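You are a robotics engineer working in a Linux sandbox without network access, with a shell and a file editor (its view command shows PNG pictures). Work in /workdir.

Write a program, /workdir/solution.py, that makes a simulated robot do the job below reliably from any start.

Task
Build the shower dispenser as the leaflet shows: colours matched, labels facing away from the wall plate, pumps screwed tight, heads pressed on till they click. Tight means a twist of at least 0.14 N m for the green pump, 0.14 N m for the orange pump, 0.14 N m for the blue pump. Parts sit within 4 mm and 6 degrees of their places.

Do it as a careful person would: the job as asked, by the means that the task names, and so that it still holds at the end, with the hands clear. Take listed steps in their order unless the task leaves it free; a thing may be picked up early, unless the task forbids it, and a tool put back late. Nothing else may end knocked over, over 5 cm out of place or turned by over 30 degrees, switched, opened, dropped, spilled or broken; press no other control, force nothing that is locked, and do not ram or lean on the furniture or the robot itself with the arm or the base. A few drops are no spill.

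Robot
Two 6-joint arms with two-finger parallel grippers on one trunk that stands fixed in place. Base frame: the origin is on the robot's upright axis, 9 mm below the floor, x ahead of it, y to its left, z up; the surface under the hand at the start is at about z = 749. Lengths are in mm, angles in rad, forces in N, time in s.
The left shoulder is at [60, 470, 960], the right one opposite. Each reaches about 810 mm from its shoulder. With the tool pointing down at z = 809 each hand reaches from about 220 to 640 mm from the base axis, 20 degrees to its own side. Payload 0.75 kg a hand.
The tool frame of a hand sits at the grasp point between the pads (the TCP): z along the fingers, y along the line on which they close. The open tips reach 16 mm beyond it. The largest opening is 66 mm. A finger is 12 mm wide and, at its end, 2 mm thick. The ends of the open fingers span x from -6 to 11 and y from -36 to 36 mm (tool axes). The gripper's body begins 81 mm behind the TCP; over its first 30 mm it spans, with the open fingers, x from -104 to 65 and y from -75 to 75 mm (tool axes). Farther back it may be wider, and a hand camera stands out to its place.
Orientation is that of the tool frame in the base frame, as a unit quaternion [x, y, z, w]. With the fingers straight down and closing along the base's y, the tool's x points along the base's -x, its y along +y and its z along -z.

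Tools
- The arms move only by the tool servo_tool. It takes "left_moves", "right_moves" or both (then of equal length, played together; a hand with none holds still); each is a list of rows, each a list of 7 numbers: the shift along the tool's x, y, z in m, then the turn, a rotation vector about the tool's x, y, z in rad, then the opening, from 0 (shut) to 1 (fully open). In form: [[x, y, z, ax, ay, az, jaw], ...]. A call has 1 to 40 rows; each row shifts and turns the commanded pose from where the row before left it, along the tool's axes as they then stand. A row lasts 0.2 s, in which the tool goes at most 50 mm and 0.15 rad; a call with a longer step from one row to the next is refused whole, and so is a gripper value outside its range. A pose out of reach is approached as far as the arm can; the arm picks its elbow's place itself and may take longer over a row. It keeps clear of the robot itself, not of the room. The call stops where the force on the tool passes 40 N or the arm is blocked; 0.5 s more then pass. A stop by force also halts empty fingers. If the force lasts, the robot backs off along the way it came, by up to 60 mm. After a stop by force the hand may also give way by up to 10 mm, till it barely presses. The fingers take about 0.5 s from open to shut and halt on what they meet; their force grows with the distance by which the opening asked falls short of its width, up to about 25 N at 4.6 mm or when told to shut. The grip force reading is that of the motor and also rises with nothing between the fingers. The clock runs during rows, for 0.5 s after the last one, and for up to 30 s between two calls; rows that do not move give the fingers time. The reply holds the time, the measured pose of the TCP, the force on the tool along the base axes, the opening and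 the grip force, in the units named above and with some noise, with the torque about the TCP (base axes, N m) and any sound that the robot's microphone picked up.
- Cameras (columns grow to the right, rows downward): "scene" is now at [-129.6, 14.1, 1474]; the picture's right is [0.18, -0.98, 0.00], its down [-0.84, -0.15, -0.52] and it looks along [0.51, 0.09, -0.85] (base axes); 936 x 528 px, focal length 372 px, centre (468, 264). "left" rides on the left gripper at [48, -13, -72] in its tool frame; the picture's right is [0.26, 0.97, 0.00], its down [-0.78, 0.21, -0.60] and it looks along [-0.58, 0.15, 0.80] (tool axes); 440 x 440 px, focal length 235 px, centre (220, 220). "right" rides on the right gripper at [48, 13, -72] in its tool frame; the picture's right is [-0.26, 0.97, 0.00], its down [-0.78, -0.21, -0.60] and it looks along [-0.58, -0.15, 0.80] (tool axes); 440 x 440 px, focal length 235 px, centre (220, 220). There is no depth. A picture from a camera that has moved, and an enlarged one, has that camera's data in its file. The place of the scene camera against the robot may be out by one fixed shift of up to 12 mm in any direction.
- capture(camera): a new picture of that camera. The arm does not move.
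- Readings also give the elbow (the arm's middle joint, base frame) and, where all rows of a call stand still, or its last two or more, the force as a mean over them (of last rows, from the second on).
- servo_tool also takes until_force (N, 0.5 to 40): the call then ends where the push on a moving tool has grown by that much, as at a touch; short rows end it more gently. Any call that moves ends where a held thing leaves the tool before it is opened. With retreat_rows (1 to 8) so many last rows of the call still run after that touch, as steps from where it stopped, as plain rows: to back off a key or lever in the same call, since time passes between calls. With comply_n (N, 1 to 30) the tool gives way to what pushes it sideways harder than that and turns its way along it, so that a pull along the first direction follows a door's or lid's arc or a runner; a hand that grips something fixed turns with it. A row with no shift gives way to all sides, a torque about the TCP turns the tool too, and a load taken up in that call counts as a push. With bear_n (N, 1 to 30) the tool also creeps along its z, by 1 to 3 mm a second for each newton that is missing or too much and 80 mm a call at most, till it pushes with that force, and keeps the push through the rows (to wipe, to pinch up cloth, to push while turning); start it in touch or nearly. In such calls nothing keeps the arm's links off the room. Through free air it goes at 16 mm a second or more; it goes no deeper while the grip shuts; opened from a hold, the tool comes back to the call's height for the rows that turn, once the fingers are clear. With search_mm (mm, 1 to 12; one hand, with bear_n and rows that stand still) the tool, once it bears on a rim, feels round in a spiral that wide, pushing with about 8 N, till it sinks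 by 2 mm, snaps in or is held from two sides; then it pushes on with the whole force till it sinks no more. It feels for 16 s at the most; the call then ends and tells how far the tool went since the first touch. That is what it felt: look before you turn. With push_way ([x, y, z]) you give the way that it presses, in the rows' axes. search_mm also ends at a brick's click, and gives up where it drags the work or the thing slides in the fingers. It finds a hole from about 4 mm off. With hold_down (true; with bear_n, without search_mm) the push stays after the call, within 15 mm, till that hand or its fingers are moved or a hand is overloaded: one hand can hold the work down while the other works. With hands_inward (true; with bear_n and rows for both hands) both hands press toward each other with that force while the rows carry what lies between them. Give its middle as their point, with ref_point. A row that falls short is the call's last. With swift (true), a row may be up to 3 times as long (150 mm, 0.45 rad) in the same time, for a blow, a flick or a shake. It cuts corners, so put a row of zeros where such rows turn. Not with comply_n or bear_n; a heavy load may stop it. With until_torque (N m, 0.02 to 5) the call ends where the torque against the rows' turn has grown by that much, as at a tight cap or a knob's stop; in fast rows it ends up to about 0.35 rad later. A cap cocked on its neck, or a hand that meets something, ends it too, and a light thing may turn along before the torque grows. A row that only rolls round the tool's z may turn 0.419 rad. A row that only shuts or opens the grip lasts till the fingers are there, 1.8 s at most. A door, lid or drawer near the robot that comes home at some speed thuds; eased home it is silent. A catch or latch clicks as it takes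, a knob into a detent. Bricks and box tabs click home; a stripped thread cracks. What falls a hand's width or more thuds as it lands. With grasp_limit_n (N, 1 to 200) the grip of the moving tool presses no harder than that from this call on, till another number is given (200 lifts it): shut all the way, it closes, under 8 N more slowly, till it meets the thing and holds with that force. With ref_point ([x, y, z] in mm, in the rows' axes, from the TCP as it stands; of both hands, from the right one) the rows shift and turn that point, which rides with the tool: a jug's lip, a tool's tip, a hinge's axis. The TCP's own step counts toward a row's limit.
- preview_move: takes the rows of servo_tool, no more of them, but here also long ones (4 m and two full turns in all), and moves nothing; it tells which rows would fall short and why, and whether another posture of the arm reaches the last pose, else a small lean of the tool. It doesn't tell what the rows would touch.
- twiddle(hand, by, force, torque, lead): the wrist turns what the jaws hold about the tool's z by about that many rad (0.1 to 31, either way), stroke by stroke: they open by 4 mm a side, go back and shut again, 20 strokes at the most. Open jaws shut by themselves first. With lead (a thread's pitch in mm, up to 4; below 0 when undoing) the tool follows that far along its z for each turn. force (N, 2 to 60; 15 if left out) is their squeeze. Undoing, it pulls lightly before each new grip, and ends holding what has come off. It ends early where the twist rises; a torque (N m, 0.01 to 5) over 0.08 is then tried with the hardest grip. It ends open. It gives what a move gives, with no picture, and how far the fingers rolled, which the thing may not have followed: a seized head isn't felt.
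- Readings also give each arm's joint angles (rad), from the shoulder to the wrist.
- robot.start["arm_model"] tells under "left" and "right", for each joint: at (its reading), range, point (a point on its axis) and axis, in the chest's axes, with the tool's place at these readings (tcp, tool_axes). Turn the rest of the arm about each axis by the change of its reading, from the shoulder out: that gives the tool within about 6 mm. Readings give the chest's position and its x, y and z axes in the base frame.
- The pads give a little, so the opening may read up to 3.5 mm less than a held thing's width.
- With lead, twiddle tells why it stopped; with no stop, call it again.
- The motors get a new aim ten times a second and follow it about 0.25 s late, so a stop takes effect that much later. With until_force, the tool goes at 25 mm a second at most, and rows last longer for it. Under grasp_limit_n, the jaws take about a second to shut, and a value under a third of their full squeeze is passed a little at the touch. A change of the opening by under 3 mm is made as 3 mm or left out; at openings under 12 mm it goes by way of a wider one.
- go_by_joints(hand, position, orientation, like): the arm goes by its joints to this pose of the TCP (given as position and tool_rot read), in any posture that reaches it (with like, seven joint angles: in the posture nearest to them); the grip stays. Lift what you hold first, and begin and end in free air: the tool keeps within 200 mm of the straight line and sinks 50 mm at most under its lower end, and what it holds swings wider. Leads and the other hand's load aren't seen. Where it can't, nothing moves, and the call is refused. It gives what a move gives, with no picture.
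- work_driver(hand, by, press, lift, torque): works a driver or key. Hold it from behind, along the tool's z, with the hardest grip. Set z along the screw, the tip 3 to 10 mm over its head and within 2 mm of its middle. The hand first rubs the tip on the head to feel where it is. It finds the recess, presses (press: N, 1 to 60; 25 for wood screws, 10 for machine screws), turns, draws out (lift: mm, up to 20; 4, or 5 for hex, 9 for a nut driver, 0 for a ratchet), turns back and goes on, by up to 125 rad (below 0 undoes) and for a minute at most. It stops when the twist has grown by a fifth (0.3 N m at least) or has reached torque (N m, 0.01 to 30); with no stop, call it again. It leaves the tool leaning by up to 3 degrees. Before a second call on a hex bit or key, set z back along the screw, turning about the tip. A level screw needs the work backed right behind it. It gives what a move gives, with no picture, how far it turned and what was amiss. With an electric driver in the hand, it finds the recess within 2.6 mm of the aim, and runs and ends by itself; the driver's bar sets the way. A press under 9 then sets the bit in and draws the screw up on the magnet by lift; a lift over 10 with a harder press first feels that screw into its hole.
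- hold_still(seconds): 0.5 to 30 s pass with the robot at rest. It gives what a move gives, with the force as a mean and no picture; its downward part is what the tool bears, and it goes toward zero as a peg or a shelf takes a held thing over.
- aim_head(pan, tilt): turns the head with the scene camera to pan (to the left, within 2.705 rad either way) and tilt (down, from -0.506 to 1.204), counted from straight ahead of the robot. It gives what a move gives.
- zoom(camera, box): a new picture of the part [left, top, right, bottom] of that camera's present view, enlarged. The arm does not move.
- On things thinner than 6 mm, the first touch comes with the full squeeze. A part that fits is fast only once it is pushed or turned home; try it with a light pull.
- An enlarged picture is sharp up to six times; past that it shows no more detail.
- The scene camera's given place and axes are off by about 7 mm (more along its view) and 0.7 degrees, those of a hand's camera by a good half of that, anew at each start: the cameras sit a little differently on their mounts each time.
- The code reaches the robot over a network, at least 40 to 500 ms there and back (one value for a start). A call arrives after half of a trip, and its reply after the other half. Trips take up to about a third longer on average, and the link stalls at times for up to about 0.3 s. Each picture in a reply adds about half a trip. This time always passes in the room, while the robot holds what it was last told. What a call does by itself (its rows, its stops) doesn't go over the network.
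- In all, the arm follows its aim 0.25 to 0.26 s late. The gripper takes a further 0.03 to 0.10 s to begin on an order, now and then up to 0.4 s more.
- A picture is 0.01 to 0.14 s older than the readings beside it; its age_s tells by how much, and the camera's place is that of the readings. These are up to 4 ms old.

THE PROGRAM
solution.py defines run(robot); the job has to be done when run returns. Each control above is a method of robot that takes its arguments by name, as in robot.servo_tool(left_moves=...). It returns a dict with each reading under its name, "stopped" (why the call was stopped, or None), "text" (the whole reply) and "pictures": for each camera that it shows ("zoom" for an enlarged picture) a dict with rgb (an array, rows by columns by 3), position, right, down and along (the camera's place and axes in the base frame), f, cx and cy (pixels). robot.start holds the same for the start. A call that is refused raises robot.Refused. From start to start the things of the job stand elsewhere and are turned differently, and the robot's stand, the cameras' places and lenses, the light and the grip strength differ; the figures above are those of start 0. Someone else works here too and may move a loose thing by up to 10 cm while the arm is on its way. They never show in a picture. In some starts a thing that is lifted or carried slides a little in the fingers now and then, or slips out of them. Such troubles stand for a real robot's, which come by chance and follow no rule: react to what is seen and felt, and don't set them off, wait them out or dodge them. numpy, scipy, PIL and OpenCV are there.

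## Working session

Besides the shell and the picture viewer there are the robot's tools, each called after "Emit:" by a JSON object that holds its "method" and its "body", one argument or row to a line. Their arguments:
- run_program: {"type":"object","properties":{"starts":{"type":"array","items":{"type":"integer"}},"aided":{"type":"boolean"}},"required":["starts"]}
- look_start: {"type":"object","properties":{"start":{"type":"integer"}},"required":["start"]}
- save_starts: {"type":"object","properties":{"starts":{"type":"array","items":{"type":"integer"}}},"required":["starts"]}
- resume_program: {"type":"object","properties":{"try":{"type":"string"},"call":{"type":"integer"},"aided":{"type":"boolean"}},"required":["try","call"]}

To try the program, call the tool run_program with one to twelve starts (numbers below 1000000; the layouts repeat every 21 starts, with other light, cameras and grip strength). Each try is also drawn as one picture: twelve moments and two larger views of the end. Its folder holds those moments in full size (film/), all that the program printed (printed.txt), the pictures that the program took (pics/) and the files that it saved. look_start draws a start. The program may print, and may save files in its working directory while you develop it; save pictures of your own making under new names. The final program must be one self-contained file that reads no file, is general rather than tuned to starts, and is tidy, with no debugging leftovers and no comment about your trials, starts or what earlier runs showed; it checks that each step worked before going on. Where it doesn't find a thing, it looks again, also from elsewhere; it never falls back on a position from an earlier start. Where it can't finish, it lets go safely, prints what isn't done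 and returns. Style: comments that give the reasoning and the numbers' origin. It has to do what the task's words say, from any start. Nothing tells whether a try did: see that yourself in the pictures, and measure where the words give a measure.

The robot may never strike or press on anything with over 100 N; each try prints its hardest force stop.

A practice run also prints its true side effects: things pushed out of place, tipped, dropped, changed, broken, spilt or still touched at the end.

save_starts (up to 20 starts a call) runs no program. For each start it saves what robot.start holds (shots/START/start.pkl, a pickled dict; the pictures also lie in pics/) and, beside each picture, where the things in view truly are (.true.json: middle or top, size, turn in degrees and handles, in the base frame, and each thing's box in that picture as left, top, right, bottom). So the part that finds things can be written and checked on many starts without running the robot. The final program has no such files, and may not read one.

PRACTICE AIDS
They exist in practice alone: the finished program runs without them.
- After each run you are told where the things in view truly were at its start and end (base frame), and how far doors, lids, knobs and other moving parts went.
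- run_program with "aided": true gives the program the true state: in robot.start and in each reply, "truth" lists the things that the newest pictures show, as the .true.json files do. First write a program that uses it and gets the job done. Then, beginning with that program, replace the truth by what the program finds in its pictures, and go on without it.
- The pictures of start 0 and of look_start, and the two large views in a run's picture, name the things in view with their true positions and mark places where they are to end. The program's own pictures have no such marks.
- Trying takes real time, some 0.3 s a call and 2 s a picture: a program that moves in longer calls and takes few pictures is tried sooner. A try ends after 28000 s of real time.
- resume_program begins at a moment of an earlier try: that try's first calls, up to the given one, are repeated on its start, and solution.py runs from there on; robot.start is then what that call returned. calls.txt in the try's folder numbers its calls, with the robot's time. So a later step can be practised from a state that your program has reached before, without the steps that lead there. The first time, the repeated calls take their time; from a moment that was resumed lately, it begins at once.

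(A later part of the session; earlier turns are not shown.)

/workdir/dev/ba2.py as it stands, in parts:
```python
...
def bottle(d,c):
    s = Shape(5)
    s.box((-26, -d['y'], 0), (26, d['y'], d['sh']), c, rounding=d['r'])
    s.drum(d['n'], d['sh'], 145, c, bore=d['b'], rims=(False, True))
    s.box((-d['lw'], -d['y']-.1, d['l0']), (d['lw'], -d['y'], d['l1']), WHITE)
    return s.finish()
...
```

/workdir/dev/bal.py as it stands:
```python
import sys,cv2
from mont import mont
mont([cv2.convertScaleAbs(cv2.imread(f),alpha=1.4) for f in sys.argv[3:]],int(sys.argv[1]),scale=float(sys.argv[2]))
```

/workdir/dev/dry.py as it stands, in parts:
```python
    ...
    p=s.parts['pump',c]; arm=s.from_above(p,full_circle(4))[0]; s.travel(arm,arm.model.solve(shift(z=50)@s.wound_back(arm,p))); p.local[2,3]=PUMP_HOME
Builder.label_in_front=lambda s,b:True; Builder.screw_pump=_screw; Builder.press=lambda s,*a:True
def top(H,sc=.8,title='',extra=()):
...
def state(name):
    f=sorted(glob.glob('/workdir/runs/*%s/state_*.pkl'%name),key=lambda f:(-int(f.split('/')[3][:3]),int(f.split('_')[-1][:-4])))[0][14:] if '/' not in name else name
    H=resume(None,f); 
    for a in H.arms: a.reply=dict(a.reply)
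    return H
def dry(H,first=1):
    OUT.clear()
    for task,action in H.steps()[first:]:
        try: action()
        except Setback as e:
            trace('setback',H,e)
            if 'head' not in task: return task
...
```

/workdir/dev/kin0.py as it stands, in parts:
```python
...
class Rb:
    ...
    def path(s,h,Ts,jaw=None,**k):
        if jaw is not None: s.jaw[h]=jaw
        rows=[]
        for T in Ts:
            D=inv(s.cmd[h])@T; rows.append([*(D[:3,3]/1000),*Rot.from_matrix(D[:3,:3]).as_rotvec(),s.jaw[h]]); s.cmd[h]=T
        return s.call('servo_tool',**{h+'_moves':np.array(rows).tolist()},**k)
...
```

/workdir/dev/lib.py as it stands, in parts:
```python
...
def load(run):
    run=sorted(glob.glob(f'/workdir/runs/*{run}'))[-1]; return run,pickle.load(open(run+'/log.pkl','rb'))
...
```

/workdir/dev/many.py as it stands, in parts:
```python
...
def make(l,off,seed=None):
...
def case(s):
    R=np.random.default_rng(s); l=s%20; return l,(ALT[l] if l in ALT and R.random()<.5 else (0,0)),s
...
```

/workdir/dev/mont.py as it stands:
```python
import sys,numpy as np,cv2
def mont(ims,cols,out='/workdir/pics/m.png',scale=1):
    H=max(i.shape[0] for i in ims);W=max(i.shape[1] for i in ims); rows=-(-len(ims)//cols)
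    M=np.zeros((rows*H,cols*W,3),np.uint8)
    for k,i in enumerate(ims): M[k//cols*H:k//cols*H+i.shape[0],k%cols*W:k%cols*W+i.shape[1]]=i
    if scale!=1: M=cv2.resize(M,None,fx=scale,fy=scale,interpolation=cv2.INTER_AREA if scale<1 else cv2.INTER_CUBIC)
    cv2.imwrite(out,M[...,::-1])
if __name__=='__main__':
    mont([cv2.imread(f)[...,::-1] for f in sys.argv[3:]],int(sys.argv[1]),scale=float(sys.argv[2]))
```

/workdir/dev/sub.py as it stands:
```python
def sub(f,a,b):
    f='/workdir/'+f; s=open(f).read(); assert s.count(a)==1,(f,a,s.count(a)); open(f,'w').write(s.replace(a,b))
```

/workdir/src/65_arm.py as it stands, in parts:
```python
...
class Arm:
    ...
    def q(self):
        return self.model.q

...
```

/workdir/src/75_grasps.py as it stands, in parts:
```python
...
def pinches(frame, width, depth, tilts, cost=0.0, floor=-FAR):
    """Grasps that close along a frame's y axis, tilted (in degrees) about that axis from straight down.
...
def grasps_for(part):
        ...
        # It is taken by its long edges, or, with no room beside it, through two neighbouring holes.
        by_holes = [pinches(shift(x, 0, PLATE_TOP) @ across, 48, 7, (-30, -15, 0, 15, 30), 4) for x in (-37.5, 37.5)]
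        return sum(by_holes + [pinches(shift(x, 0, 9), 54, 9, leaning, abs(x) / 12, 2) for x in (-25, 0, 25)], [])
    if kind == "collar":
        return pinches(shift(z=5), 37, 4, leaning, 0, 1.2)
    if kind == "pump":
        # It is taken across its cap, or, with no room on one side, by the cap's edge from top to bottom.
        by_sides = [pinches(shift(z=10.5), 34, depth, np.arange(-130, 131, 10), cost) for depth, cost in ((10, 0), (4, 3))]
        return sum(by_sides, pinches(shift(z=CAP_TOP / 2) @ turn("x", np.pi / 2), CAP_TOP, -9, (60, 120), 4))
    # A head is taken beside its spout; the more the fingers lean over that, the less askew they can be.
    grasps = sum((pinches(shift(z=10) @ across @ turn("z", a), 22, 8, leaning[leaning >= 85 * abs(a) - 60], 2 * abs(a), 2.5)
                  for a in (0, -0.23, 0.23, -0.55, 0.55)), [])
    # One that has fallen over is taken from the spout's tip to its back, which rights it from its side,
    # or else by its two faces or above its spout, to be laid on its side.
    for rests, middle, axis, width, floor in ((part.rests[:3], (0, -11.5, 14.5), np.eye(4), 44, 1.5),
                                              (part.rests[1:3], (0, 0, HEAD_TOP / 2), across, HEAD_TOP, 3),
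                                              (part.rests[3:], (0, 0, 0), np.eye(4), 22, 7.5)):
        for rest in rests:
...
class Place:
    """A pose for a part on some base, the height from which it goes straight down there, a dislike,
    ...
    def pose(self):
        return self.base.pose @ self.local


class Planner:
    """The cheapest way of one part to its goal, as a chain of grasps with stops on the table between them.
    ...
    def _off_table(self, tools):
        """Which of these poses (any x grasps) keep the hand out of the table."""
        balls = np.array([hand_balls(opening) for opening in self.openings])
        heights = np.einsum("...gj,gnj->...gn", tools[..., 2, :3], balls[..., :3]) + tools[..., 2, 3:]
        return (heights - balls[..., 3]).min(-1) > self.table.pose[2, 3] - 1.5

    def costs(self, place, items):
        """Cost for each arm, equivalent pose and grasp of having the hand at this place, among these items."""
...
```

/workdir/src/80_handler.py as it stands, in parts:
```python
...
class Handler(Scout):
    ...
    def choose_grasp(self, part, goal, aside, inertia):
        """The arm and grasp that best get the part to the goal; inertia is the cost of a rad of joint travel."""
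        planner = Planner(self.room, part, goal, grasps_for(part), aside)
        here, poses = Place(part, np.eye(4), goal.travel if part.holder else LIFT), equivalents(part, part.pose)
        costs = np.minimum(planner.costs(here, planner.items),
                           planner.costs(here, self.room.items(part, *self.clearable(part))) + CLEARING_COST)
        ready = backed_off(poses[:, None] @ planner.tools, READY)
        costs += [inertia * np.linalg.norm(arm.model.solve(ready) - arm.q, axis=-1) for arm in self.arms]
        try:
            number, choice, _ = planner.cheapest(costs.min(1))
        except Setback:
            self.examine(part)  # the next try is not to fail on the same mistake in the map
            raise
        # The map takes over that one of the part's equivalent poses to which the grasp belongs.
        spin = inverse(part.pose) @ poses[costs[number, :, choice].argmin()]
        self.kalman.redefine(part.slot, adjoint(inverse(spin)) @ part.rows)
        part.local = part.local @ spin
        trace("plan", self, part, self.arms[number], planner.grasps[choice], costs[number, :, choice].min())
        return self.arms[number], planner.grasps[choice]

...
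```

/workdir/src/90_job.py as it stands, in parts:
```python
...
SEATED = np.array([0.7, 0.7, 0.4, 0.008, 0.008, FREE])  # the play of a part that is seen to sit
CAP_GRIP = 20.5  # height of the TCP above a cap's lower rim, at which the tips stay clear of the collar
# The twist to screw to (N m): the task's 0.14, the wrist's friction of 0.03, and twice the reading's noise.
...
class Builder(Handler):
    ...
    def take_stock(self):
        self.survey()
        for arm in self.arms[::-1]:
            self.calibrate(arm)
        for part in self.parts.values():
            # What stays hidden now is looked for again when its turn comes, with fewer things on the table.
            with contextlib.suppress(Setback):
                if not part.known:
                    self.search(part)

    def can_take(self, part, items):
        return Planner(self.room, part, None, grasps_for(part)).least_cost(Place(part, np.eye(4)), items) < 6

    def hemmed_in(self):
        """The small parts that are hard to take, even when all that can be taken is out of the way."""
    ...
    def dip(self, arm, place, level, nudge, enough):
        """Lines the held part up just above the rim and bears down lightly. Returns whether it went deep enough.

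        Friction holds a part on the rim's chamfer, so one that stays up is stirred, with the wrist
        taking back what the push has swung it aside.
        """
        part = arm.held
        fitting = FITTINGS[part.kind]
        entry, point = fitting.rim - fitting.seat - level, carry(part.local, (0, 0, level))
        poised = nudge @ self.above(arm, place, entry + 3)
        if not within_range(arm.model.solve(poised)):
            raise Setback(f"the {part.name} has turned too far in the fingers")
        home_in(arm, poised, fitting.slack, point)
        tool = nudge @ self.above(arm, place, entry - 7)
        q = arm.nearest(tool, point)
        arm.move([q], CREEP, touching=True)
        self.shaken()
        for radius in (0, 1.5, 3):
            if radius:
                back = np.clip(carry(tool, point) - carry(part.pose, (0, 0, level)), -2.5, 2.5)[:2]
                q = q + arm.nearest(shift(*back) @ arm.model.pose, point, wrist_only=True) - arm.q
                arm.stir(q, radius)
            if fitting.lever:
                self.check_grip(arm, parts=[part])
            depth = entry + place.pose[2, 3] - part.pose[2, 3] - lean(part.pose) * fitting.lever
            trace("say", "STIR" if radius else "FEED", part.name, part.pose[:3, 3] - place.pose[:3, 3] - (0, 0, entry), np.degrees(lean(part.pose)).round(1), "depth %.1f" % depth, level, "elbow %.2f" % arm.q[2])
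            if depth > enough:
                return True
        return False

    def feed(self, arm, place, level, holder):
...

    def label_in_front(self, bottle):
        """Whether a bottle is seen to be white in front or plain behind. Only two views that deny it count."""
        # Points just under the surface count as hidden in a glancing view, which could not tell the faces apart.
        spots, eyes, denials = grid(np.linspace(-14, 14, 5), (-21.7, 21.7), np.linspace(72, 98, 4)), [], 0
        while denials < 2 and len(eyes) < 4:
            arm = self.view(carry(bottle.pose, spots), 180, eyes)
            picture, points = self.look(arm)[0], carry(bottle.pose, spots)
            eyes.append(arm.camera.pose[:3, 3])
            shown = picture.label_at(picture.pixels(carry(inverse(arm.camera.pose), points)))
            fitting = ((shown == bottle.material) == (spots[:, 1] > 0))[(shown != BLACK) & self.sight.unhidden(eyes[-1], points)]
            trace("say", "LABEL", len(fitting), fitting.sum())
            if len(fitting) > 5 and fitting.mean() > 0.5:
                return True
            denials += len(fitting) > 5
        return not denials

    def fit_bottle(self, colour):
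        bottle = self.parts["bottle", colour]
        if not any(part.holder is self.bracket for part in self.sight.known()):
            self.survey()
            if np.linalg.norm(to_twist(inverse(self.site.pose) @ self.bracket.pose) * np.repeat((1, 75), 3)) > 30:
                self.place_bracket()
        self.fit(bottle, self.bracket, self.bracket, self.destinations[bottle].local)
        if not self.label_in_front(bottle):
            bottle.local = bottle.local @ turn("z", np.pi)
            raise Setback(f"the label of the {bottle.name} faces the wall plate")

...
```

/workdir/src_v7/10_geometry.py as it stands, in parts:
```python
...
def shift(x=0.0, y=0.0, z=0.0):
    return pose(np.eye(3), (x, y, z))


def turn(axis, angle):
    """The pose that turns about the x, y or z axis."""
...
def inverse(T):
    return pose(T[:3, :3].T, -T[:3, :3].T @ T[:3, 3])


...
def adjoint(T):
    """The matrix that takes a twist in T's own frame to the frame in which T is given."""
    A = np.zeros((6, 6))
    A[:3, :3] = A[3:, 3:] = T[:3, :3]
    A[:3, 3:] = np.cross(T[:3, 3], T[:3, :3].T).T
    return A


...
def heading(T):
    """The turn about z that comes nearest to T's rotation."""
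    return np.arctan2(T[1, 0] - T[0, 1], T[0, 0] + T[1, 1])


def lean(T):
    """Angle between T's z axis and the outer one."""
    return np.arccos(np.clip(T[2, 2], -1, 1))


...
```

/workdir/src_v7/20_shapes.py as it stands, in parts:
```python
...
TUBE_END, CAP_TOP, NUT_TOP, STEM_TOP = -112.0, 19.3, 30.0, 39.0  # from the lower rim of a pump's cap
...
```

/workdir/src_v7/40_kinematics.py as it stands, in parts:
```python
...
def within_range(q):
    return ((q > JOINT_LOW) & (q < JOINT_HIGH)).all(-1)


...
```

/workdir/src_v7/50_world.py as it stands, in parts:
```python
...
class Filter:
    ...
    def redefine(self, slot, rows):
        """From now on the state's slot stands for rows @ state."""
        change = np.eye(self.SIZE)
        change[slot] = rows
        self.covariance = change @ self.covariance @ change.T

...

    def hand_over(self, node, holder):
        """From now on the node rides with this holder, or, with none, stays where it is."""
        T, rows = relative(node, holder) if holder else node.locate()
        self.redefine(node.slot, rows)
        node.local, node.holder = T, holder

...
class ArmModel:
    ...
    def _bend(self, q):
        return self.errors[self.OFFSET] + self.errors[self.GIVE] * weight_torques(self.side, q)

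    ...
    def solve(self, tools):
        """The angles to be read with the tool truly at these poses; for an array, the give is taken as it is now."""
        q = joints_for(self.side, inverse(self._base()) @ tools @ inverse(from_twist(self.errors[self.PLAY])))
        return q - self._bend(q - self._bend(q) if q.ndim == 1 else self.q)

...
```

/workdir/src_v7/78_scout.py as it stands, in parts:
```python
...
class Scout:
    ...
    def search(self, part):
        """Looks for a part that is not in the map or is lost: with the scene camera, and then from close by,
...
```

```bash
cd /workdir/dev; cat > /tmp/a.py <<'E'
import sys
sys.path.insert(0,'/workdir/dev')
from many import *
for H in (make(3,(114,-84)),state('056_start66/state_262.pkl')):
    p=H.parts['head',2]; print(p.pose[:3,3],np.degrees(heading(p.pose)),H.table.pose[2,3],[q.name for q in H.hemmed_in()])
    P=Planner(H.room,p,None,grasps_for(p))
    for items in (P.items,[]):
        c=P.costs(Place(p,np.eye(4)),items).min(1)
        print([(a,g,round(c[a,g],1),round(P.dislike[g],1),round(np.degrees(np.pi-lean(p.pose@P.tools[g])))) for a,g in zip(*np.nonzero(np.isfinite(c)))])
E
python3 /tmp/a.py; grep -n "def hand_balls" -A28 ../src/20_shapes.py
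```

```text
[ 730.1 -146.   737.8] 89.33620991167713 737.8427901096715 ['orange head']
[]
[]
[ 731.6 -156.8  737.7] 89.29413339158512 737.7209458230697 ['orange head']
[]
[]
234:def hand_balls(opening):
235-    """Balls (x, y, z, radius in the tool's frame) that cover the hand, with a margin that grows from the tips."""
236-    balls = [(x, y, -103, 31) for x in (-12, 12) for y in (-54, -18, 18, 54)]
237-    balls += [(54, -14, -80, 21), (54, 14, -80, 21), (-80, 0, -120, 39), (0, 0, -150, 40), (0, 0, -195, 42)]
238-    # A finger is a wedge, 12 x 2 at its tip and 62 x 24 at 64 mm behind it.
239-    for back, across, side in itertools.product((1, 5, 10, 16, 23, 31, 40, 51, 64), np.linspace(-1, 1, 4), (-1, 1)):
240-        radius = 0.85 + 0.2 * back
241-        balls.append((TIP_SIDE + across * (5 + 0.25 * back), side * (opening / 2 + radius), TIP_REACH - back, radius))
242-    return np.array(balls, float)
```

```bash
cd /workdir/dev; cat > /tmp/a.py <<'E'
import sys
sys.path.insert(0,'/workdir/dev')
from many import *
np.set_printoptions(precision=2)
H=make(3,(114,-84))
p=H.parts['head',2]; arm=H.arms[1]
P=Planner(H.room,p,None,grasps_for(p))
T=p.pose@P.tools
q=arm.model.solve(T); q2=arm.model.solve(shift(z=30)@T); off=P._off_table(T)
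for g in range(len(T)):
    if q[g,2]>0.42 and abs(q[g,5])<2: print(g,round(np.degrees(np.pi-lean(T[g]))),q[g],q2[g],off[g],T[g][2,3]-H.table.pose[2,3])
E
python3 /tmp/a.py
```

```text
24 60 [ 0.6   1.36  0.57 -1.11  0.54 -1.69] [ 0.6   1.28  0.64 -1.1   0.55 -1.71] False 13.529088463145513
25 60 [ 0.59  1.37  0.54 -1.08  0.55  1.42] [ 0.59  1.28  0.62 -1.07  0.55  1.4 ] False 17.859619288017598
67 50 [ 0.52  1.3   0.59 -0.49  0.44  0.71] [ 0.52  1.22  0.64 -0.46  0.46  0.68] True 19.294655419501055
68 60 [ 0.53  1.24  0.82 -1.34  0.25 -1.57] [ 0.53  1.17  0.87 -1.25  0.25 -1.67] False 13.529153505354202
69 60 [ 0.53  1.24  0.8  -1.29  0.25  1.51] [ 0.53  1.17  0.85 -1.2   0.26  1.41] False 17.859669702199085
99 50 [ 0.43  1.26  0.67  0.28  0.33 -0.26] [ 0.43  1.19  0.71  0.26  0.36 -0.24] True 19.294810954567765
100 60 [0.43 1.22 0.88 1.63 0.07 1.53] [0.43 1.14 0.93 1.34 0.07 1.82] False 13.529393995251212
101 60 [ 0.43  1.22  0.87  1.46  0.07 -1.44] [ 0.43  1.14  0.91  1.18  0.08 -1.16] False 17.85985610579087
225 90 [ 0.31  1.54  0.58  2.35  0.71 -0.86] [ 0.31  1.42  0.73  2.37  0.73 -0.89] False 9.099153716241517
226 90 [0.38 1.44 0.79 2.75 0.69 1.94] [0.38 1.34 0.9  2.75 0.69 1.93] False 9.098363991898054
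227 90 [ 0.37  1.45  0.78  2.73  0.68 -1.19] [ 0.37  1.35  0.89  2.74  0.69 -1.19] False 9.098894661240593
228 90 [0.44 1.42 0.85 3.12 0.67 1.65] [0.44 1.32 0.95 3.12 0.67 1.65] False 9.098286024632444
229 90 [ 0.44  1.42  0.85  3.11  0.67 -1.49] [ 0.44  1.32  0.95  3.11  0.67 -1.49] False 9.09870271550642
230 90 [ 0.51  1.44  0.81 -2.78  0.67  1.35] [ 0.51  1.34  0.91 -2.78  0.67  1.35] False 9.098350415278787
231 90 [ 0.5   1.43  0.82 -2.8   0.67 -1.78] [ 0.5   1.33  0.92 -2.8   0.68 -1.78] False 9.09864046674295
```

```bash
cd /workdir/dev; python3 - <<'E'
import pickle,glob,numpy as np
s=pickle.load(open('../shots/1053/start.pkl','rb'))
m=s['arm_model']['right']; print(m.keys() if isinstance(m,dict) else type(m))
for j in m['joints']: print(j['range'],end=' ')
mx=[]
for f in glob.glob('../runs/05*/log.pkl'):
    L=pickle.load(open(f,'rb'))['log']
    mx.append(max(max(r[2].get('left_joint angles',[0,0])[1],r[2].get('right_joint angles',[0,0])[1]) for r in L))
print(np.round(sorted(mx),2))
E
cat > /tmp/a.py <<'E'
import sys
sys.path.insert(0,'/workdir/dev')
from many import *
np.set_printoptions(precision=3)
o=[]
for d in sorted(glob.glob('/workdir/runs/05[256]*')):
    H=state(sorted(glob.glob(d+'/state_*.pkl'))[-1][14:])
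    for a in H.arms: o.append(a.model._bend(np.array([.43,1.24,.7,.28,.33,-.26])))
print(np.mean(o,0),np.std(o,0),np.min(o,0),np.max(o,0))
E
python3 /tmp/a.py
```

```text
dict_keys(['at', 'range', 'point', 'axis', 'slides', 'tcp', 'tool_axes'])
[-0.     0.001 -0.003  0.     0.006 -0.01 ] [0.009 0.004 0.006 0.033 0.02  0.037] [-0.02  -0.01  -0.016 -0.061 -0.06  -0.109] [0.019 0.012 0.014 0.08  0.05  0.045]Traceback (most recent call last):
  File "<stdin>", line 4, in <module>
KeyError: 'joints'
```

View /workdir/shots/1053/pics/000_scene.png

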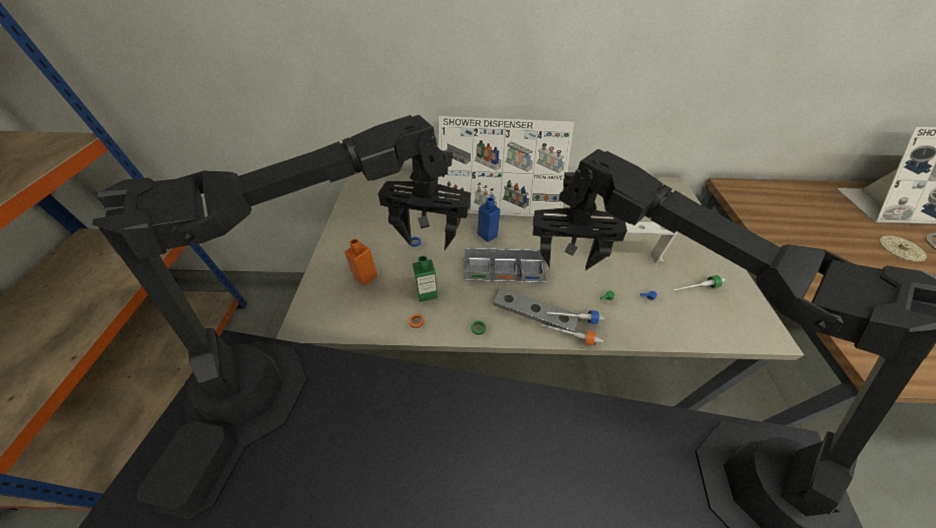

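```bash
cd /workdir/dev; python3 - <<'E'
import pickle,glob,numpy as np,json
s=pickle.load(open('../shots/1053/start.pkl','rb'))
m=s['arm_model']['right']; print(m['range'])
mx=[]
for f in glob.glob('../runs/05*/log.pkl'):
    L=pickle.load(open(f,'rb'))['log']
    mx.append(max(max(r[2].get('left_joint angles',[0,0])[1],r[2].get('right_joint angles',[0,0])[1]) for r in L))
print(np.round(sorted(mx),2))
seen={}
for f in glob.glob('../shots/*/pics/000_scene.true.json'):
    n=int(f.split('/')[2]); t=json.load(open(f)); t=t if isinstance(t,list) else t['things']
    for p in t:
        x,y,z=p['centre']; r=np.hypot(x-60,470-abs(y))
        if r>650 and 'leaf' not in p['name'] and 'bottle' not in p['name'] or r>730 and 'bottle' in p['name']: seen[n%21,p['name'],round(r/3)*3]=(n,x,y,p['yaw'])
for k in sorted(seen): print(k,seen[k])
E
grep -n "def head_shape" -A10 ../src/20_shapes.py
```

```text
[[-3.05433, 3.05433], [-1.81514, 1.22173], [0.0, 0.0], [0.03491, 3.10669], [-3.05433, 3.05433], [-1.8326, 2.19911], [-3.05433, 3.05433]]
[0.82 0.89 0.97 1.03 1.04 1.04 1.05 1.06 1.06 1.06 1.07 1.08 1.08 1.08
 1.09 1.09 1.09 1.09 1.1  1.1  1.11 1.11 1.13 1.14 1.14 1.15 1.15 1.16
 1.18 1.22]
(0, 'blue collar', 654) (1008, 670.0, 235.0, -38.0)
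(0, 'body wash bottle', 741) (1008, 668.0, 48.0, -71.0)
(2, 'dispenser bracket', 681) (1010, 583.0, 32.0, -101.0)
(3, 'body wash bottle', 732) (1053, 676.0, 76.0, 51.0)
(3, 'dispenser bracket', 660) (1053, 530.0, 6.0, -82.0)
(3, 'orange pump head', 699) (1011, 627.0, -61.0, 90.0)
(3, 'orange pump head', 756) (1053, 741.0, -145.0, 90.0)
(4, 'orange collar', 666) (4, 566.0, 38.0, -86.0)
(7, 'blue pump head', 657) (1057, 631.0, -148.0, 14.0)
(8, 'blue collar', 693) (1058, 724.0, 267.0, -7.0)
(10, 'dispenser bracket', 651) (1081, 521.0, -9.0, 95.0)
(10, 'dispenser bracket', 666) (1018, 570.0, 42.0, 95.0)
(11, 'blue pump head', 675) (1082, 614.0, -82.0, 18.0)
(13, 'orange collar', 693) (1042, 614.0, 55.0, -22.0)
(14, 'green pump', 675) (14, 672.0, -182.0, -83.0)
(14, 'green pump', 711) (1043, 656.0, -83.0, -83.0)
(14, 'shampoo bottle', 750) (14, 712.0, 101.0, -23.0)
(15, 'orange collar', 672) (1086, 548.0, -6.0, 45.0)
(15, 'orange collar', 684) (15, 597.0, 45.0, 45.0)
(16, 'dispenser bracket', 681) (1066, 576.0, -27.0, -91.0)
(17, 'orange pump', 687) (1067, 581.0, -24.0, 59.0)
(18, 'green collar', 699) (1026, 595.0, -18.0, -96.0)
(18, 'orange collar', 669) (1026, 591.0, 62.0, 20.0)
(19, 'green collar', 657) (1090, 617.0, 122.0, 127.0)
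(19, 'green collar', 696) (19, 595.0, 24.0, 127.0)
200:def head_shape(colour):
201-    s = Shape(2.5)
202-    s.drum(10.9, 0, HEAD_TOP, colour, rounding=1.5)
203-    s.box((-3.9, -33.9, 11.8), (3.9, -9, 17.7), colour, rounding=1.5)
204-    return s.finish()
205-
206-
207-def rack_shape():
208-    s = Shape(7)
209-    for (x0, x1), x in zip(((-90, -30), (-30, 30), (30, 90)), (-60, 0, 60)):
210-        s.box((x0, -23, 121), (x1, 23, 127), WHITE, hole=(x, 8.7), edges=False)
```

```bash
cd /workdir/dev; (python3 many.py rand 0 80 > /tmp/rand.txt 2>&1; echo done) ; grep -c . /tmp/rand.txt; egrep "FAIL|\{|CRASH" /tmp/rand.txt | cut -c1-240
```

```text
Still running in the background as job /tmp/bash_jobs.1000/6267aa17b888 (pid 13122).
```

```bash
sleep 120; grep -c . /tmp/rand.txt; egrep "FAIL|\{|CRASH" /tmp/rand.txt | cut -c1-240
```

```text
80
2 0,0 2 FAIL press the orange head on rel 3 asd 3 ndg 0 site [320, 120] -90 {'no grasp takes the orange head to its place': 4}
3 114,-84 3 FAIL press the orange head on rel 7 asd 1 ndg 0 site [420, 360] 150 {'no grasp takes the orange head to its place': 4}
2 0,0 62 FAIL press the orange head on rel 3 asd 3 ndg 0 site [320, 120] 90 {'no grasp takes the orange head to its place': 4}
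4 0,0 64 FAIL press the orange head on rel 2 asd 2 ndg 0 site [320, -140] -90 {'no grasp takes the orange head to its place': 4}
8 78,-118 68 FAIL press the blue head on rel 9 asd 2 ndg 3 site [460, -180] 120 {'no grasp takes the blue head to its place': 4}
```

```bash
cd /workdir/dev; cat > /tmp/a.py <<'E'
import sys
sys.path.insert(0,'/workdir/dev')
from many import *
ims=[top(make(*case(int(s))),.55,s) for s in sys.argv[1:]]
if len(ims)%2: ims.append(ims[0]*0)
cv2.imwrite('/workdir/pics/m.png',np.vstack([np.hstack(ims[k:k+2]) for k in range(0,len(ims),2)])[...,::-1])
E
cp /tmp/a.py cases.py; python3 cases.py 2 62 64 68; cd ..; grep -h "SETBACK" runs/04[7-9]*/trace.txt runs/05*/trace.txt | sed -E 's/^ *[0-9]+ +[0-9]+ SETBACK //; s/(green|orange|blue|left|right) //g; s/\[.*//; s/row [0-9]+//' | cut -c1-80 | sort | uniq -c | sort -rn
```

```text
     18 no grasp takes the pump to its place 
     10 the head is not where it was 
     10 no grasp takes the bracket to its place 
      9 no grasp takes the plate to its place 
      8 the head gets no nearer to its place 
      7 no grasp takes the head to its place 
      5 the label of the bottle faces the wall plate 
      5 the head has moved 
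      5 the head does not sit 
      3 the pump does not go in 
      3 the head is nowhere to be seen 
      3 the arm was stopped: stopped in  (hand): the force on the tool passed its limit 
      2 the head is not at its place 
      2 the fingers missed the head 
      2 the collar has moved 
      2 the bottle is not where it was 
      2 the arm was stopped: stopped in  (hand): the held thing the tool; the commanded 
      1 the pump has turned too far in the fingers 
      1 the pump has the fingers 
      1 the pump has slipped 
      1 the plate has the fingers 
      1 the plate has slipped 
      1 the plate has moved 
      1 the head is not on its pump 
      1 the head has slipped 
      1 the fingers missed the pump 
      1 the fingers missed the collar 
      1 the dispenser has turned along 
      1 the bracket has slipped 
      1 the arm has no clear way 
```

View /workdir/pics/m.png

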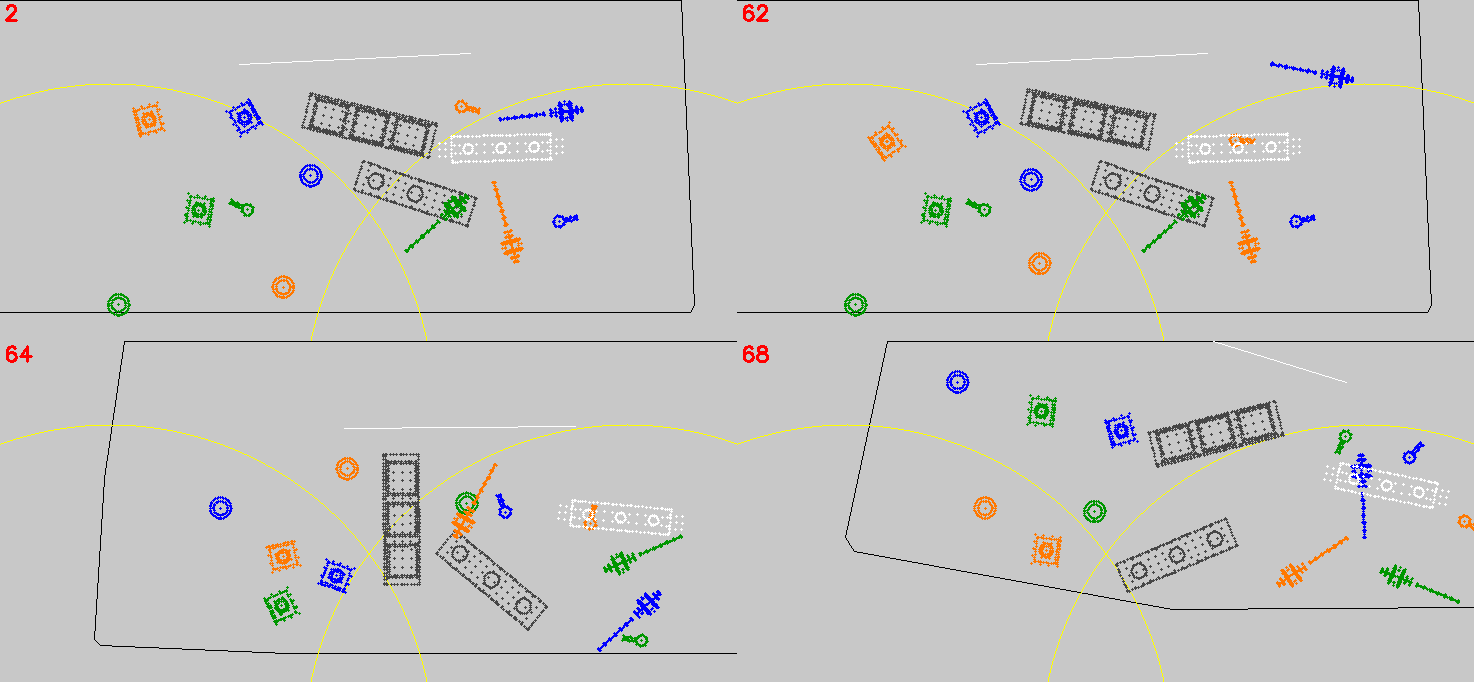

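```bash
cd /workdir; python3 - <<'E'
import sys; sys.path.insert(0,'dev')
from sub import sub
sub('src/50_world.py','''    def hand_over(self, node, holder):
''','''    def reframe(self, node, spin):
        """The node is where it was, but its own axes are taken to be turned by this much."""
        self.redefine(node.slot, adjoint(inverse(spin)) @ node.rows)
        node.local = node.local @ spin

    def hand_over(self, node, holder):
''')
sub('src/80_handler.py','''        spin = inverse(part.pose) @ poses[costs[number, :, choice].argmin()]
        self.kalman.redefine(part.slot, adjoint(inverse(spin)) @ part.rows)
        part.local = part.local @ spin
''','''        self.kalman.reframe(part, inverse(part.pose) @ poses[costs[number, :, choice].argmin()])
''')
sub('src/90_job.py','''                if not part.known:
                    self.search(part)
''','''                if not part.known:
                    self.search(part)
                if part.kind == "bottle":
                    self.check_label(part)
''')
sub('src/90_job.py','''    def label_in_front(self, bottle):
        """Whether a bottle is seen to be white in front or plain behind. Only two views that deny it count."""
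''','''    def check_label(self, bottle):
        """Whether a bottle is white in front or plain behind. If two views deny it, it is turned round in the map."""
''')
sub('src/90_job.py','''            denials += len(fitting) > 5
        return not denials
''','''            denials += len(fitting) > 5
        if denials:
            self.kalman.reframe(bottle, turn("z", np.pi))
        return not denials
''')
sub('src/90_job.py','''        if not self.label_in_front(bottle):
            bottle.local = bottle.local @ turn("z", np.pi)
''','''        if not self.check_label(bottle):
''')
sub('dev/dry.py','Builder.label_in_front','Builder.check_label')
E
for s in 056_start56 056_start64 055_start57; do grep -B9 "SETBACK.*moved" runs/$s/trace.txt | grep -v "     mv" | cut -c1-170;  grep -A24 "SETBACK.*moved" runs/$s/trace.txt | grep -m1 plan | cut -c1-150; done; grep -B150 "SETBACK.*go in" runs/056_start61/trace.txt | egrep "FEED|STIR|plan|bring" | cut -c1-130; grep -B70 "SETBACK.*too far" runs/056_start65/trace.txt | egrep "FEED|STIR|plan|bring|in hand" | sed -E 's/look.*in hand/in hand/' | cut -c1-130
```

```text
100   204  plan blue head right w 22 at [ 432.2 -281.8  752.9] tilt 0 q [0.4 0.6 1.8 0.  0.8 1.1] cost 0.4
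103   213   look r opu:0.69 ghe:0.86 ohe:0.86 bhe:0.73 bhe:0.73
103   213  plan blue head right w 22 at [ 432.9 -281.8  752.8] tilt 0 q [0.4 0.6 1.8 0.  0.8 1.2] cost 0.1
106   217   look r bhe:0.00 bhe:0.00 LOST ['bhe']
107   219 SETBACK the blue head has moved ['place_bracket', 'put_aside', 'pick', 'grip']
114   222  plan bracket right w 21 at [ 563.2 -164.4  768.6] tilt 20 q [ 0.6  0.8  1.2 -0.2  0.8  0.5] cost 0.7
622  1082   look r ohe:0.77 bhe:0.78 ghe:0.87
622  1082  plan green head right w 22 at [ 468.  -195.3  760.7] tilt 20 q [ 0.7  0.9  1.1 -0.3  1.4 -0.6] cost 0.5
628  1088   look r ghe:0.00 ghe:0.00 LOST ['ghe']
629  1090 SETBACK the green head has moved ['fit_head', 'fit', 'bring', 'pick', 'grip']
636  1095  plan green head right w 22 at [ 455.9 -105.   761. ] tilt 10 q [ 0.8  1.   0.9 -0.1  1.4 -0.4] cost 1.4
251   459 STAGE put the neck plate on cpu 66
251   459  plan green collar left w 37 at [538.9 127.8 749.5] tilt 20 q [ 0.6  0.9  1.3  0.1  0.6 -0.3] cost 0.5
253   462   look l bco:0.75 gco:0.73 gco:0.73
253   462  plan green collar left w 37 at [538.6 127.8 749.5] tilt 20 q [ 0.6  0.9  1.3  0.1  0.6 -0.3] cost 0.4
256   466   look l gco:0.00 gco:0.00 LOST ['gco']
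257   468 SETBACK the green collar has moved ['fit_collar', 'fit', 'bring', 'pick', 'grip']
264   473  plan green collar left w 37 at [482.  201.2 747.5] tilt 0 q [0.6 0.8 1.4 0.  0.9 0. ] cost 0.4
421   687  bring green pump GOAL [345.6  49.4 887.1] 105
428   697   FEED green pump [-0.9 -0.7 -7.1] 1.1 depth 6.8 -112.0 elbow 1.57
434   703   FEED green pump [-1.1 -1.  -5.3] 0.4 depth 5.2 -21 elbow 1.60
439   708   FEED green pump [ 0.  -0.6 -5.7] 0.6 depth 5.6 0 elbow 1.59
442   712  plan orange pump left w 34 at [ 300.  -152.   769.5] tilt 36 q [ 1.1  1.1  0.9  0.5  0.7 -1.4] cost 2.1
445   726  plan orange pump left w 34 at [ 300.1 -151.6  769.4] tilt 36 q [ 1.1  1.1  0.9  0.5  0.7 -1.4] cost 1.6
453   736  bring orange pump GOAL [364.7 123.1 887.5] 60
461   752   FEED orange pump [-0.7  0.9 -5.9] 1.4 depth 5.6 -112.0 elbow 1.55
466   758   FEED orange pump [-0.2 -0.6 -7.4] 1.5 depth 7.0 -21 elbow 1.69
471   762   FEED orange pump [ 1.4 -0.5  1.1] 1.2 depth -1.4 0 elbow 1.71
473   766   STIR orange pump [-0.5 -1.   0.7] 0.8 depth -0.8 0 elbow 1.71
475   770   STIR orange pump [-0.8 -1.3  0.3] 0.8 depth -0.5 0 elbow 1.71
481   776   FEED orange pump [ 2.6 -1.1  0.5] 0.9 depth -0.7 0 elbow 1.71
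483   780   STIR orange pump [-1.2  0.4  0.4] 1.4 depth -0.6 0 elbow 1.72
485   784   STIR orange pump [-1.8  0.6  0.3] 1.3 depth -0.5 0 elbow 1.72
491   790   FEED orange pump [ 0.1 -0.8  0.6] 1.2 depth -0.8 0 elbow 1.70
493   794   STIR orange pump [ 1.  -1.9  0.5] 1.6 depth -0.8 0 elbow 1.69
495   798   STIR orange pump [-1.7 -0.2 -0. ] 2.7 depth -0.5 0 elbow 1.70
502   805   FEED orange pump [ 1.4 -0.1  0.3] 1.4 depth -0.6 0 elbow 1.72
504   809   STIR orange pump [ 0.7 -0.   0.2] 2.1 depth -0.7 0 elbow 1.72
506   813   STIR orange pump [0.1 0.3 0.1] 2.1 depth -0.5 0 elbow 1.72
511   817   FEED orange pump [ 0.5 -0.8  0.5] 0.9 depth -0.7 0 elbow 1.73
513   822   STIR orange pump [-1.3  0.1  0.5] 1.3 depth -0.8 0 elbow 1.73
515   826   STIR orange pump [-0.8 -0.3  0.6] 1.3 depth -0.9 0 elbow 1.72
520   830   FEED orange pump [ 2.8 -2.1  0.9] 1.6 depth -1.2 0 elbow 1.70
522   834   STIR orange pump [ 1.4 -1.5  0.2] 1.7 depth -0.6 0 elbow 1.70
524   838   STIR orange pump [ 1.1 -1.6 -0.2] 2.2 depth -0.3 0 elbow 1.70
529   843   FEED orange pump [ 1.3  0.5 -0.1] 1.6 depth -0.3 0 elbow 1.72
531   847   STIR orange pump [-0.8  1.8 -0.1] 2.0 depth -0.3 0 elbow 1.73
533   851   STIR orange pump [ 0.7  1.1 -0.1] 1.6 depth -0.2 0 elbow 1.72
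453   939   in hand [-0.1  0.   0.3  0.1 -0.1  0.2]
455   942   in hand [-0.   0.1  0.1  0.2 -0.4  0.1]
461   950   in hand [-0.   0.1  0.2  0.3 -0.6  0. ]
461   950   FEED green pump [-0.5 -2.5 -5.7] 0.9 depth 5.5 -112.0 elbow 1.21
463   954   in hand [-0.1  0.1  0.3  0.3 -0.4  0. ]
466   958   in hand [-0.2  0.1  0.5  0.3 -0.3  0.1]
466   958   FEED green pump [-1.3 -0.5 -7.2] 0.5 depth 7.2 -21 elbow 1.36
468   960   in hand [-0.3  0.   0.5  0.2  0.2  0.1]
473   967   in hand [-0.2 -0.   0.6  0.2  0.2  0.1]
473   967   FEED green pump [-0.6  0.  -5.4] 0.4 depth 5.3 0 elbow 1.39
476   973  plan orange pump right w 34 at [ 352.8 -270.8  771.4] tilt 20 q [ 0.8  0.4  2.2 -0.7  0.6 -2.1] cost 0.9
478   979  plan orange pump right w 34 at [ 353.1 -270.5  771.3] tilt 20 q [ 0.8  0.4  2.2 -0.7  0.6 -2.1] cost 0.6
487   993   in hand [ 2.7  0.5 -1.7  0.4  0.5 -0.3]
487   993  bring orange pump GOAL [325.1 113.3 890.1] -165
490  1006   in hand [ 3.6  0.4 -2.6  0.   4.4  0.8]
492  1009   in hand [ 3.9  0.4 -3.1 -0.1  4.6  1. ]
495  1013   in hand [ 4.1  0.3 -3.6 -0.1  3.7  1. ]
495  1013   FEED orange pump [-0.5 -0.5 -5.7] 1.9 depth 5.3 -112.0 elbow 0.96
497  1016   in hand [ 14.5   0.3   0.6   0.3 -31.2  -0.7]
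503  1031   in hand [ 17.   -0.1   4.2   0.5 -52.8  -1.2]
503  1031   FEED orange pump [-6.1  1.7 -0.8] 22.5 depth -3.9 -21 elbow 1.09
505  1036   in hand [ 17.3  -0.1   4.8   0.5 -56.6  -1.1]
505  1036   STIR orange pump [-3.6 -0.8 -4.9] 26.6 depth -0.7 -21 elbow 1.08
507  1041   in hand [ 17.4  -0.2   5.3   0.5 -58.9  -1.3]
507  1041   STIR orange pump [-0.9 -2.7 -3.3] 29.3 depth -2.9 -21 elbow 1.09
509  1045   in hand [ 19.3   0.3   6.8   0.5 -70.5  -2.3]
```

```bash
cd /workdir; python3 dev/bal.py 4 0.85 runs/056_start61/bal/{468,471,475,504}.png runs/056_start65/bal/{492,495,497,503}.png; grep -A12 "^466.*FEED" runs/056_start61/trace.txt | cut -c1-160; grep -A10 "^495.*FEED" runs/056_start65/trace.txt | cut -c1-160
```

```text
466   758   FEED orange pump [-0.2 -0.6 -7.4] 1.5 depth 7.0 -21 elbow 1.69
467   759     mv l   [366. 124. 912.] miss [ 0.1 -0.3 -0.5] [ 0  2  1  4 -1  3] F [ 2 -1  5] op 31.5
468   759   look l bbo:0.67 pl:0.83 gpu:0.77 opu:0.72 opu:0.72 gco:0.82 oco:0.62 bco:0.77 in hand [-1.9  0.1  0.2  0.7 -0.5  0.9]
469   761     mv l   [364. 125. 903.] miss [-0.8  0.5 -1.5] [ 1  1  3 -4 -2  5] F [-1  0  4] op 31.5
470   762     mv l T [367. 124. 903.] miss [ 2.  -0.9  8.1] [ -5 -11  -4  13   9  -3] F [-1  1 10] op 31.5
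471   762   look l opu:0.71 opu:0.70 in hand [-2.   0.1  0.2  0.7 -0.4  0.9]
471   762   FEED orange pump [ 1.4 -0.5  1.1] 1.2 depth -1.4 0 elbow 1.71
472   766     mv l T [365. 124. 902.] miss [ 1.7 -2.2  7.5] [-3 -8 -5 18  8 -5] F [-1  1 10] op 31.4
473   766   look l opu:0.66 opu:0.68 in hand [-2.2  0.1  0.1  0.7  0.6  0.9]
473   766   STIR orange pump [-0.5 -1.   0.7] 0.8 depth -0.8 0 elbow 1.71
474   770     mv l T [364. 123. 902.] miss [ 1.1 -3.8  8.1] [ -1  -6  -7  24  11 -14] F [ 5 -2 12] op 31.4
475   770   look l opu:0.69 opu:0.69 in hand [-2.4  0.1  0.2  0.6  1.5  0.8]
475   770   STIR orange pump [-0.8 -1.3  0.3] 0.8 depth -0.5 0 elbow 1.71
495  1013   FEED orange pump [-0.5 -0.5 -5.7] 1.9 depth 5.3 -112.0 elbow 0.96
496  1016     mv r   [304. 123. 945.] miss [-2.9  0.4  0.5] [ 4 -5  7  2 -3 -5] F [0 0 4] op 31.3
497  1016   look r bbo:0.79 pl:0.80 gpu:0.50 opu:0.48!60 opu:0.85 oco:0.80 bco:0.75 obo:0.62 obo:0.69 in hand [ 14.5   0.3   0.6   0.3 -31.2  -0.7]
498  1021     mv r   [311. 129. 934.] miss [-3.   0.5 -2.9] [5 3 2 4 0 3] F [ -2 -12   4] op 31.3
499  1024     mv r   [304. 132. 936.] miss [0.3 0.8 2.1] [-1 -1 -3 -2 -2 -2] F [1 5 3] op 31.3
500  1027     mv r   [299. 129. 931.] miss [ 0.3 -0.6 -0.2] [0 1 0 1 2 1] F [-1 -3  4] op 31.3
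501  1030     mv r   [300. 127. 926.] miss [-3.1  2.3 -0.5] [ 5  5 -8  1 -2 -6] F [-2 -6  6] op 31.3
502  1031     mv r T [300. 127. 922.] miss [-3.5  2.6  5. ] [ 5 -7  1 -8 -2  5] F [-1  4  5] op 31.3
503  1031   look r opu:0.70!28 opu:0.79 in hand [ 17.   -0.1   4.2   0.5 -52.8  -1.2]
503  1031   FEED orange pump [-6.1  1.7 -0.8] 22.5 depth -3.9 -21 elbow 1.09
504  1036     mv r T [303. 124. 919.] miss [-1.3  1.2  2.1] [ 2  0 -4 -4  1  8] F [ -3 -16   6] op 31.3
```

View /workdir/pics/m.png

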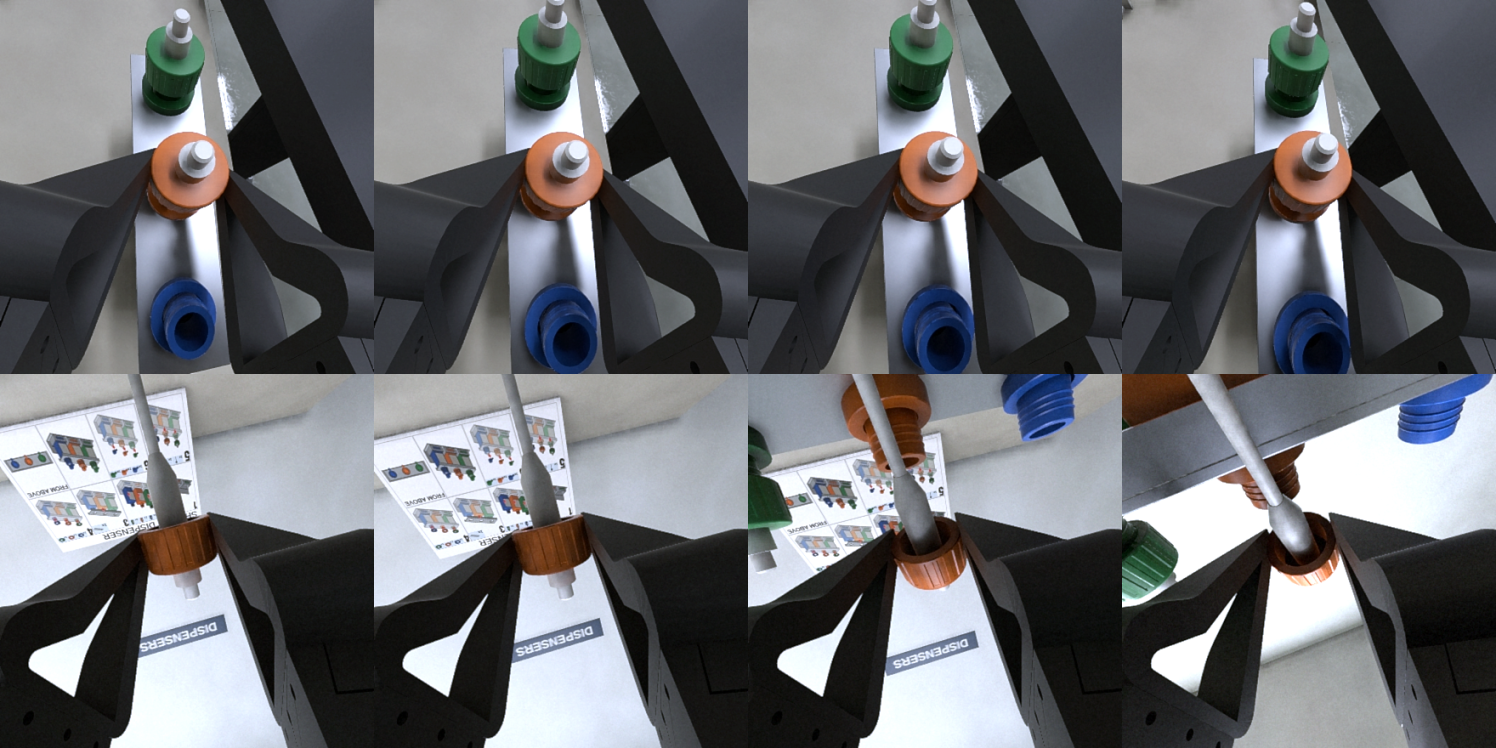

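```bash
cd /workdir; python3 - <<'E'
import sys; sys.path.insert(0,'dev')
from sub import sub
sub('src/75_grasps.py','''        return sum(by_sides, pinches(shift(z=CAP_TOP / 2) @ turn("x", np.pi / 2), CAP_TOP, -9, (60, 120), 4))
''','''        grasps = sum(by_sides, pinches(shift(z=CAP_TOP / 2) @ turn("x", np.pi / 2), CAP_TOP, -9, (60, 120), 4))
        for grasp in grasps:
            grasp.cost += 3 * (grasp.tool[2, 0] < -0.4)  # the end of a tube on the camera's own side is out of its view
        return grasps
''')
sub('src/90_job.py','''        if not within_range(arm.model.solve(poised)):
''','''        if not within_range(arm.model.solve(poised)) or lean(part.pose) > ASKEW:
''')
sub('src/90_job.py','''            if depth > enough:
                return True
        return False
''','''            if depth > enough or lean(part.pose) > ASKEW:
                break
        return depth > enough
''')
sub('src/90_job.py','''CAP_GRIP = 20.5 ''','''ASKEW = np.radians(20)  # a held part that leans this far has been levered round, and no stirring gets it in
CAP_GRIP = 20.5 ''')
E
grep -h "STIR\|FEED" runs/05*/trace.txt | awk '{for(i=1;i<=NF;i++) if($i=="depth" && $(i-1)>12) print}' | cut -c1-100 | head -40; python3 dev/hops.py 056
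```

```text
280   459   STIR green collar [-0.6  2.3 -8.3] 12.5 depth 5.6 0 elbow 1.57
341   670   STIR green collar [-0.6 -2.3 -4.3] 21.8 depth -0.3 0 elbow 0.62
343   674   STIR green collar [-0.2 -1.1 -4.5] 21.9 depth -0.1 0 elbow 0.61
274   489   STIR blue collar [-3.8  1.4 -5.5] 12.8 depth 2.8 0 elbow 1.84
276   493   STIR blue collar [ 0.7 -1.9 -5.9] 13.0 depth 3.2 0 elbow 1.83
446   903   STIR blue collar [-0.5 -2.1 -3.3] 16.0 depth -0.1 0 elbow 1.63
448   908   STIR blue collar [-2.2 -0.7 -8.5] 15.5 depth 5.2 0 elbow 1.63
396   646   STIR blue collar [-2.2  1.7 -5.4] 18.9 depth 1.5 0 elbow 1.82
398   650   STIR blue collar [ 1.2 -0.5 -5.4] 21.1 depth 0.9 0 elbow 1.82
503  1031   FEED orange pump [-6.1  1.7 -0.8] 22.5 depth -3.9 -21 elbow 1.09
505  1036   STIR orange pump [-3.6 -0.8 -4.9] 26.6 depth -0.7 -21 elbow 1.08
507  1041   STIR orange pump [-0.9 -2.7 -3.3] 29.3 depth -2.9 -21 elbow 1.09
056_start51  gb(1.3)DD ob(1.6)DD bb(1.9)DD p(1.6)dS gc(1.5)dS oc(1.5)D bc(1.8)dSS gp(1.4)DDD op(0.8)DSDD bp(1.7)DDdS gh(0.9)dSS oh(0.8)DS bh(2.1)dssdsS
056_start56  gb(1.6)DD ob(1.1)DD bb(1.3)DD p(0.7)D gc(1.4)D oc(1.5)D bc(0.9)D gp(2.0)DDdsS op(1.5)DDdS bp(1.6)DDdssdS gh(1.0)D oh(1.4)D bh(1.2)dS
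056_start58  gb(1.2)DSdsSdssdS ob(1.6)DD bb(1.7)DD p(1.4)D gc(1.8)dsS oc(1.6)dssdssD bc(1.6)dsS gp(1.5)DDdssdssD op(2.2)DDdssdssD bp(1.6)DDD gh(1.5)D oh(1.7)DS bh(1.6)D
056_start59  gb(1.7)DD ob(1.4)DD bb(0.9)DD p(1.6)D gc(1.9)dssD oc(1.8)D bc(0.9)D gp(1.9)DDD op(1.5)DDdssdssD bp(1.3)dssdssdssDDD gh(1.8)DS oh(1.4)DS bh(1.1)D
056_start60 
056_start61  gb(1.0)DD ob(1.4)DD bb(1.8)DDDD p(1.4)dssdssD gc(1.6)D oc(1.7)dsS bc(1.8)dssD gp(1.5)DDD op(1.5)DDdssdssdssdssdssdssdssDDdssD bp(1.6)DDdssdssD gh(0.6)dssdS oh(1.7)DS bh(1.9)DS
056_start63  gb(2.2)DD ob(1.5)DD bb(2.0)DD p(1.5)D gc(1.7)D oc(1.6)dssD bc(1.6)D gp(1.5)DDD op(1.0)DDD bp(1.4)DDD gh(1.3)dsS
056_start64  gb(1.2)DD ob(1.5)DD bb(1.8)DD p(1.5)dS gc(1.6)D oc(1.6)D bc(1.8)D gp(1.1)DDdssdssdssdssD op(1.8)DDdssdssdssdS bp(0.7)DDD gh(0.8)dssdssdssdS oh(1.1)DS bh(1.2)dssD
056_start65  gb(1.5)DD ob(1.6)DDDD bb(1.7)DD p(1.6)D gc(1.6)D oc(1.7)dssD bc(2.0)D gp(1.2)DDD op(0.9)DdssDDSdssdS bp(1.6)DDD gh(0.9)DsS oh(1.3)D bh(1.6)DS
056_start66  gb(1.9)DD ob(1.3)DD bb(1.5)DD
```

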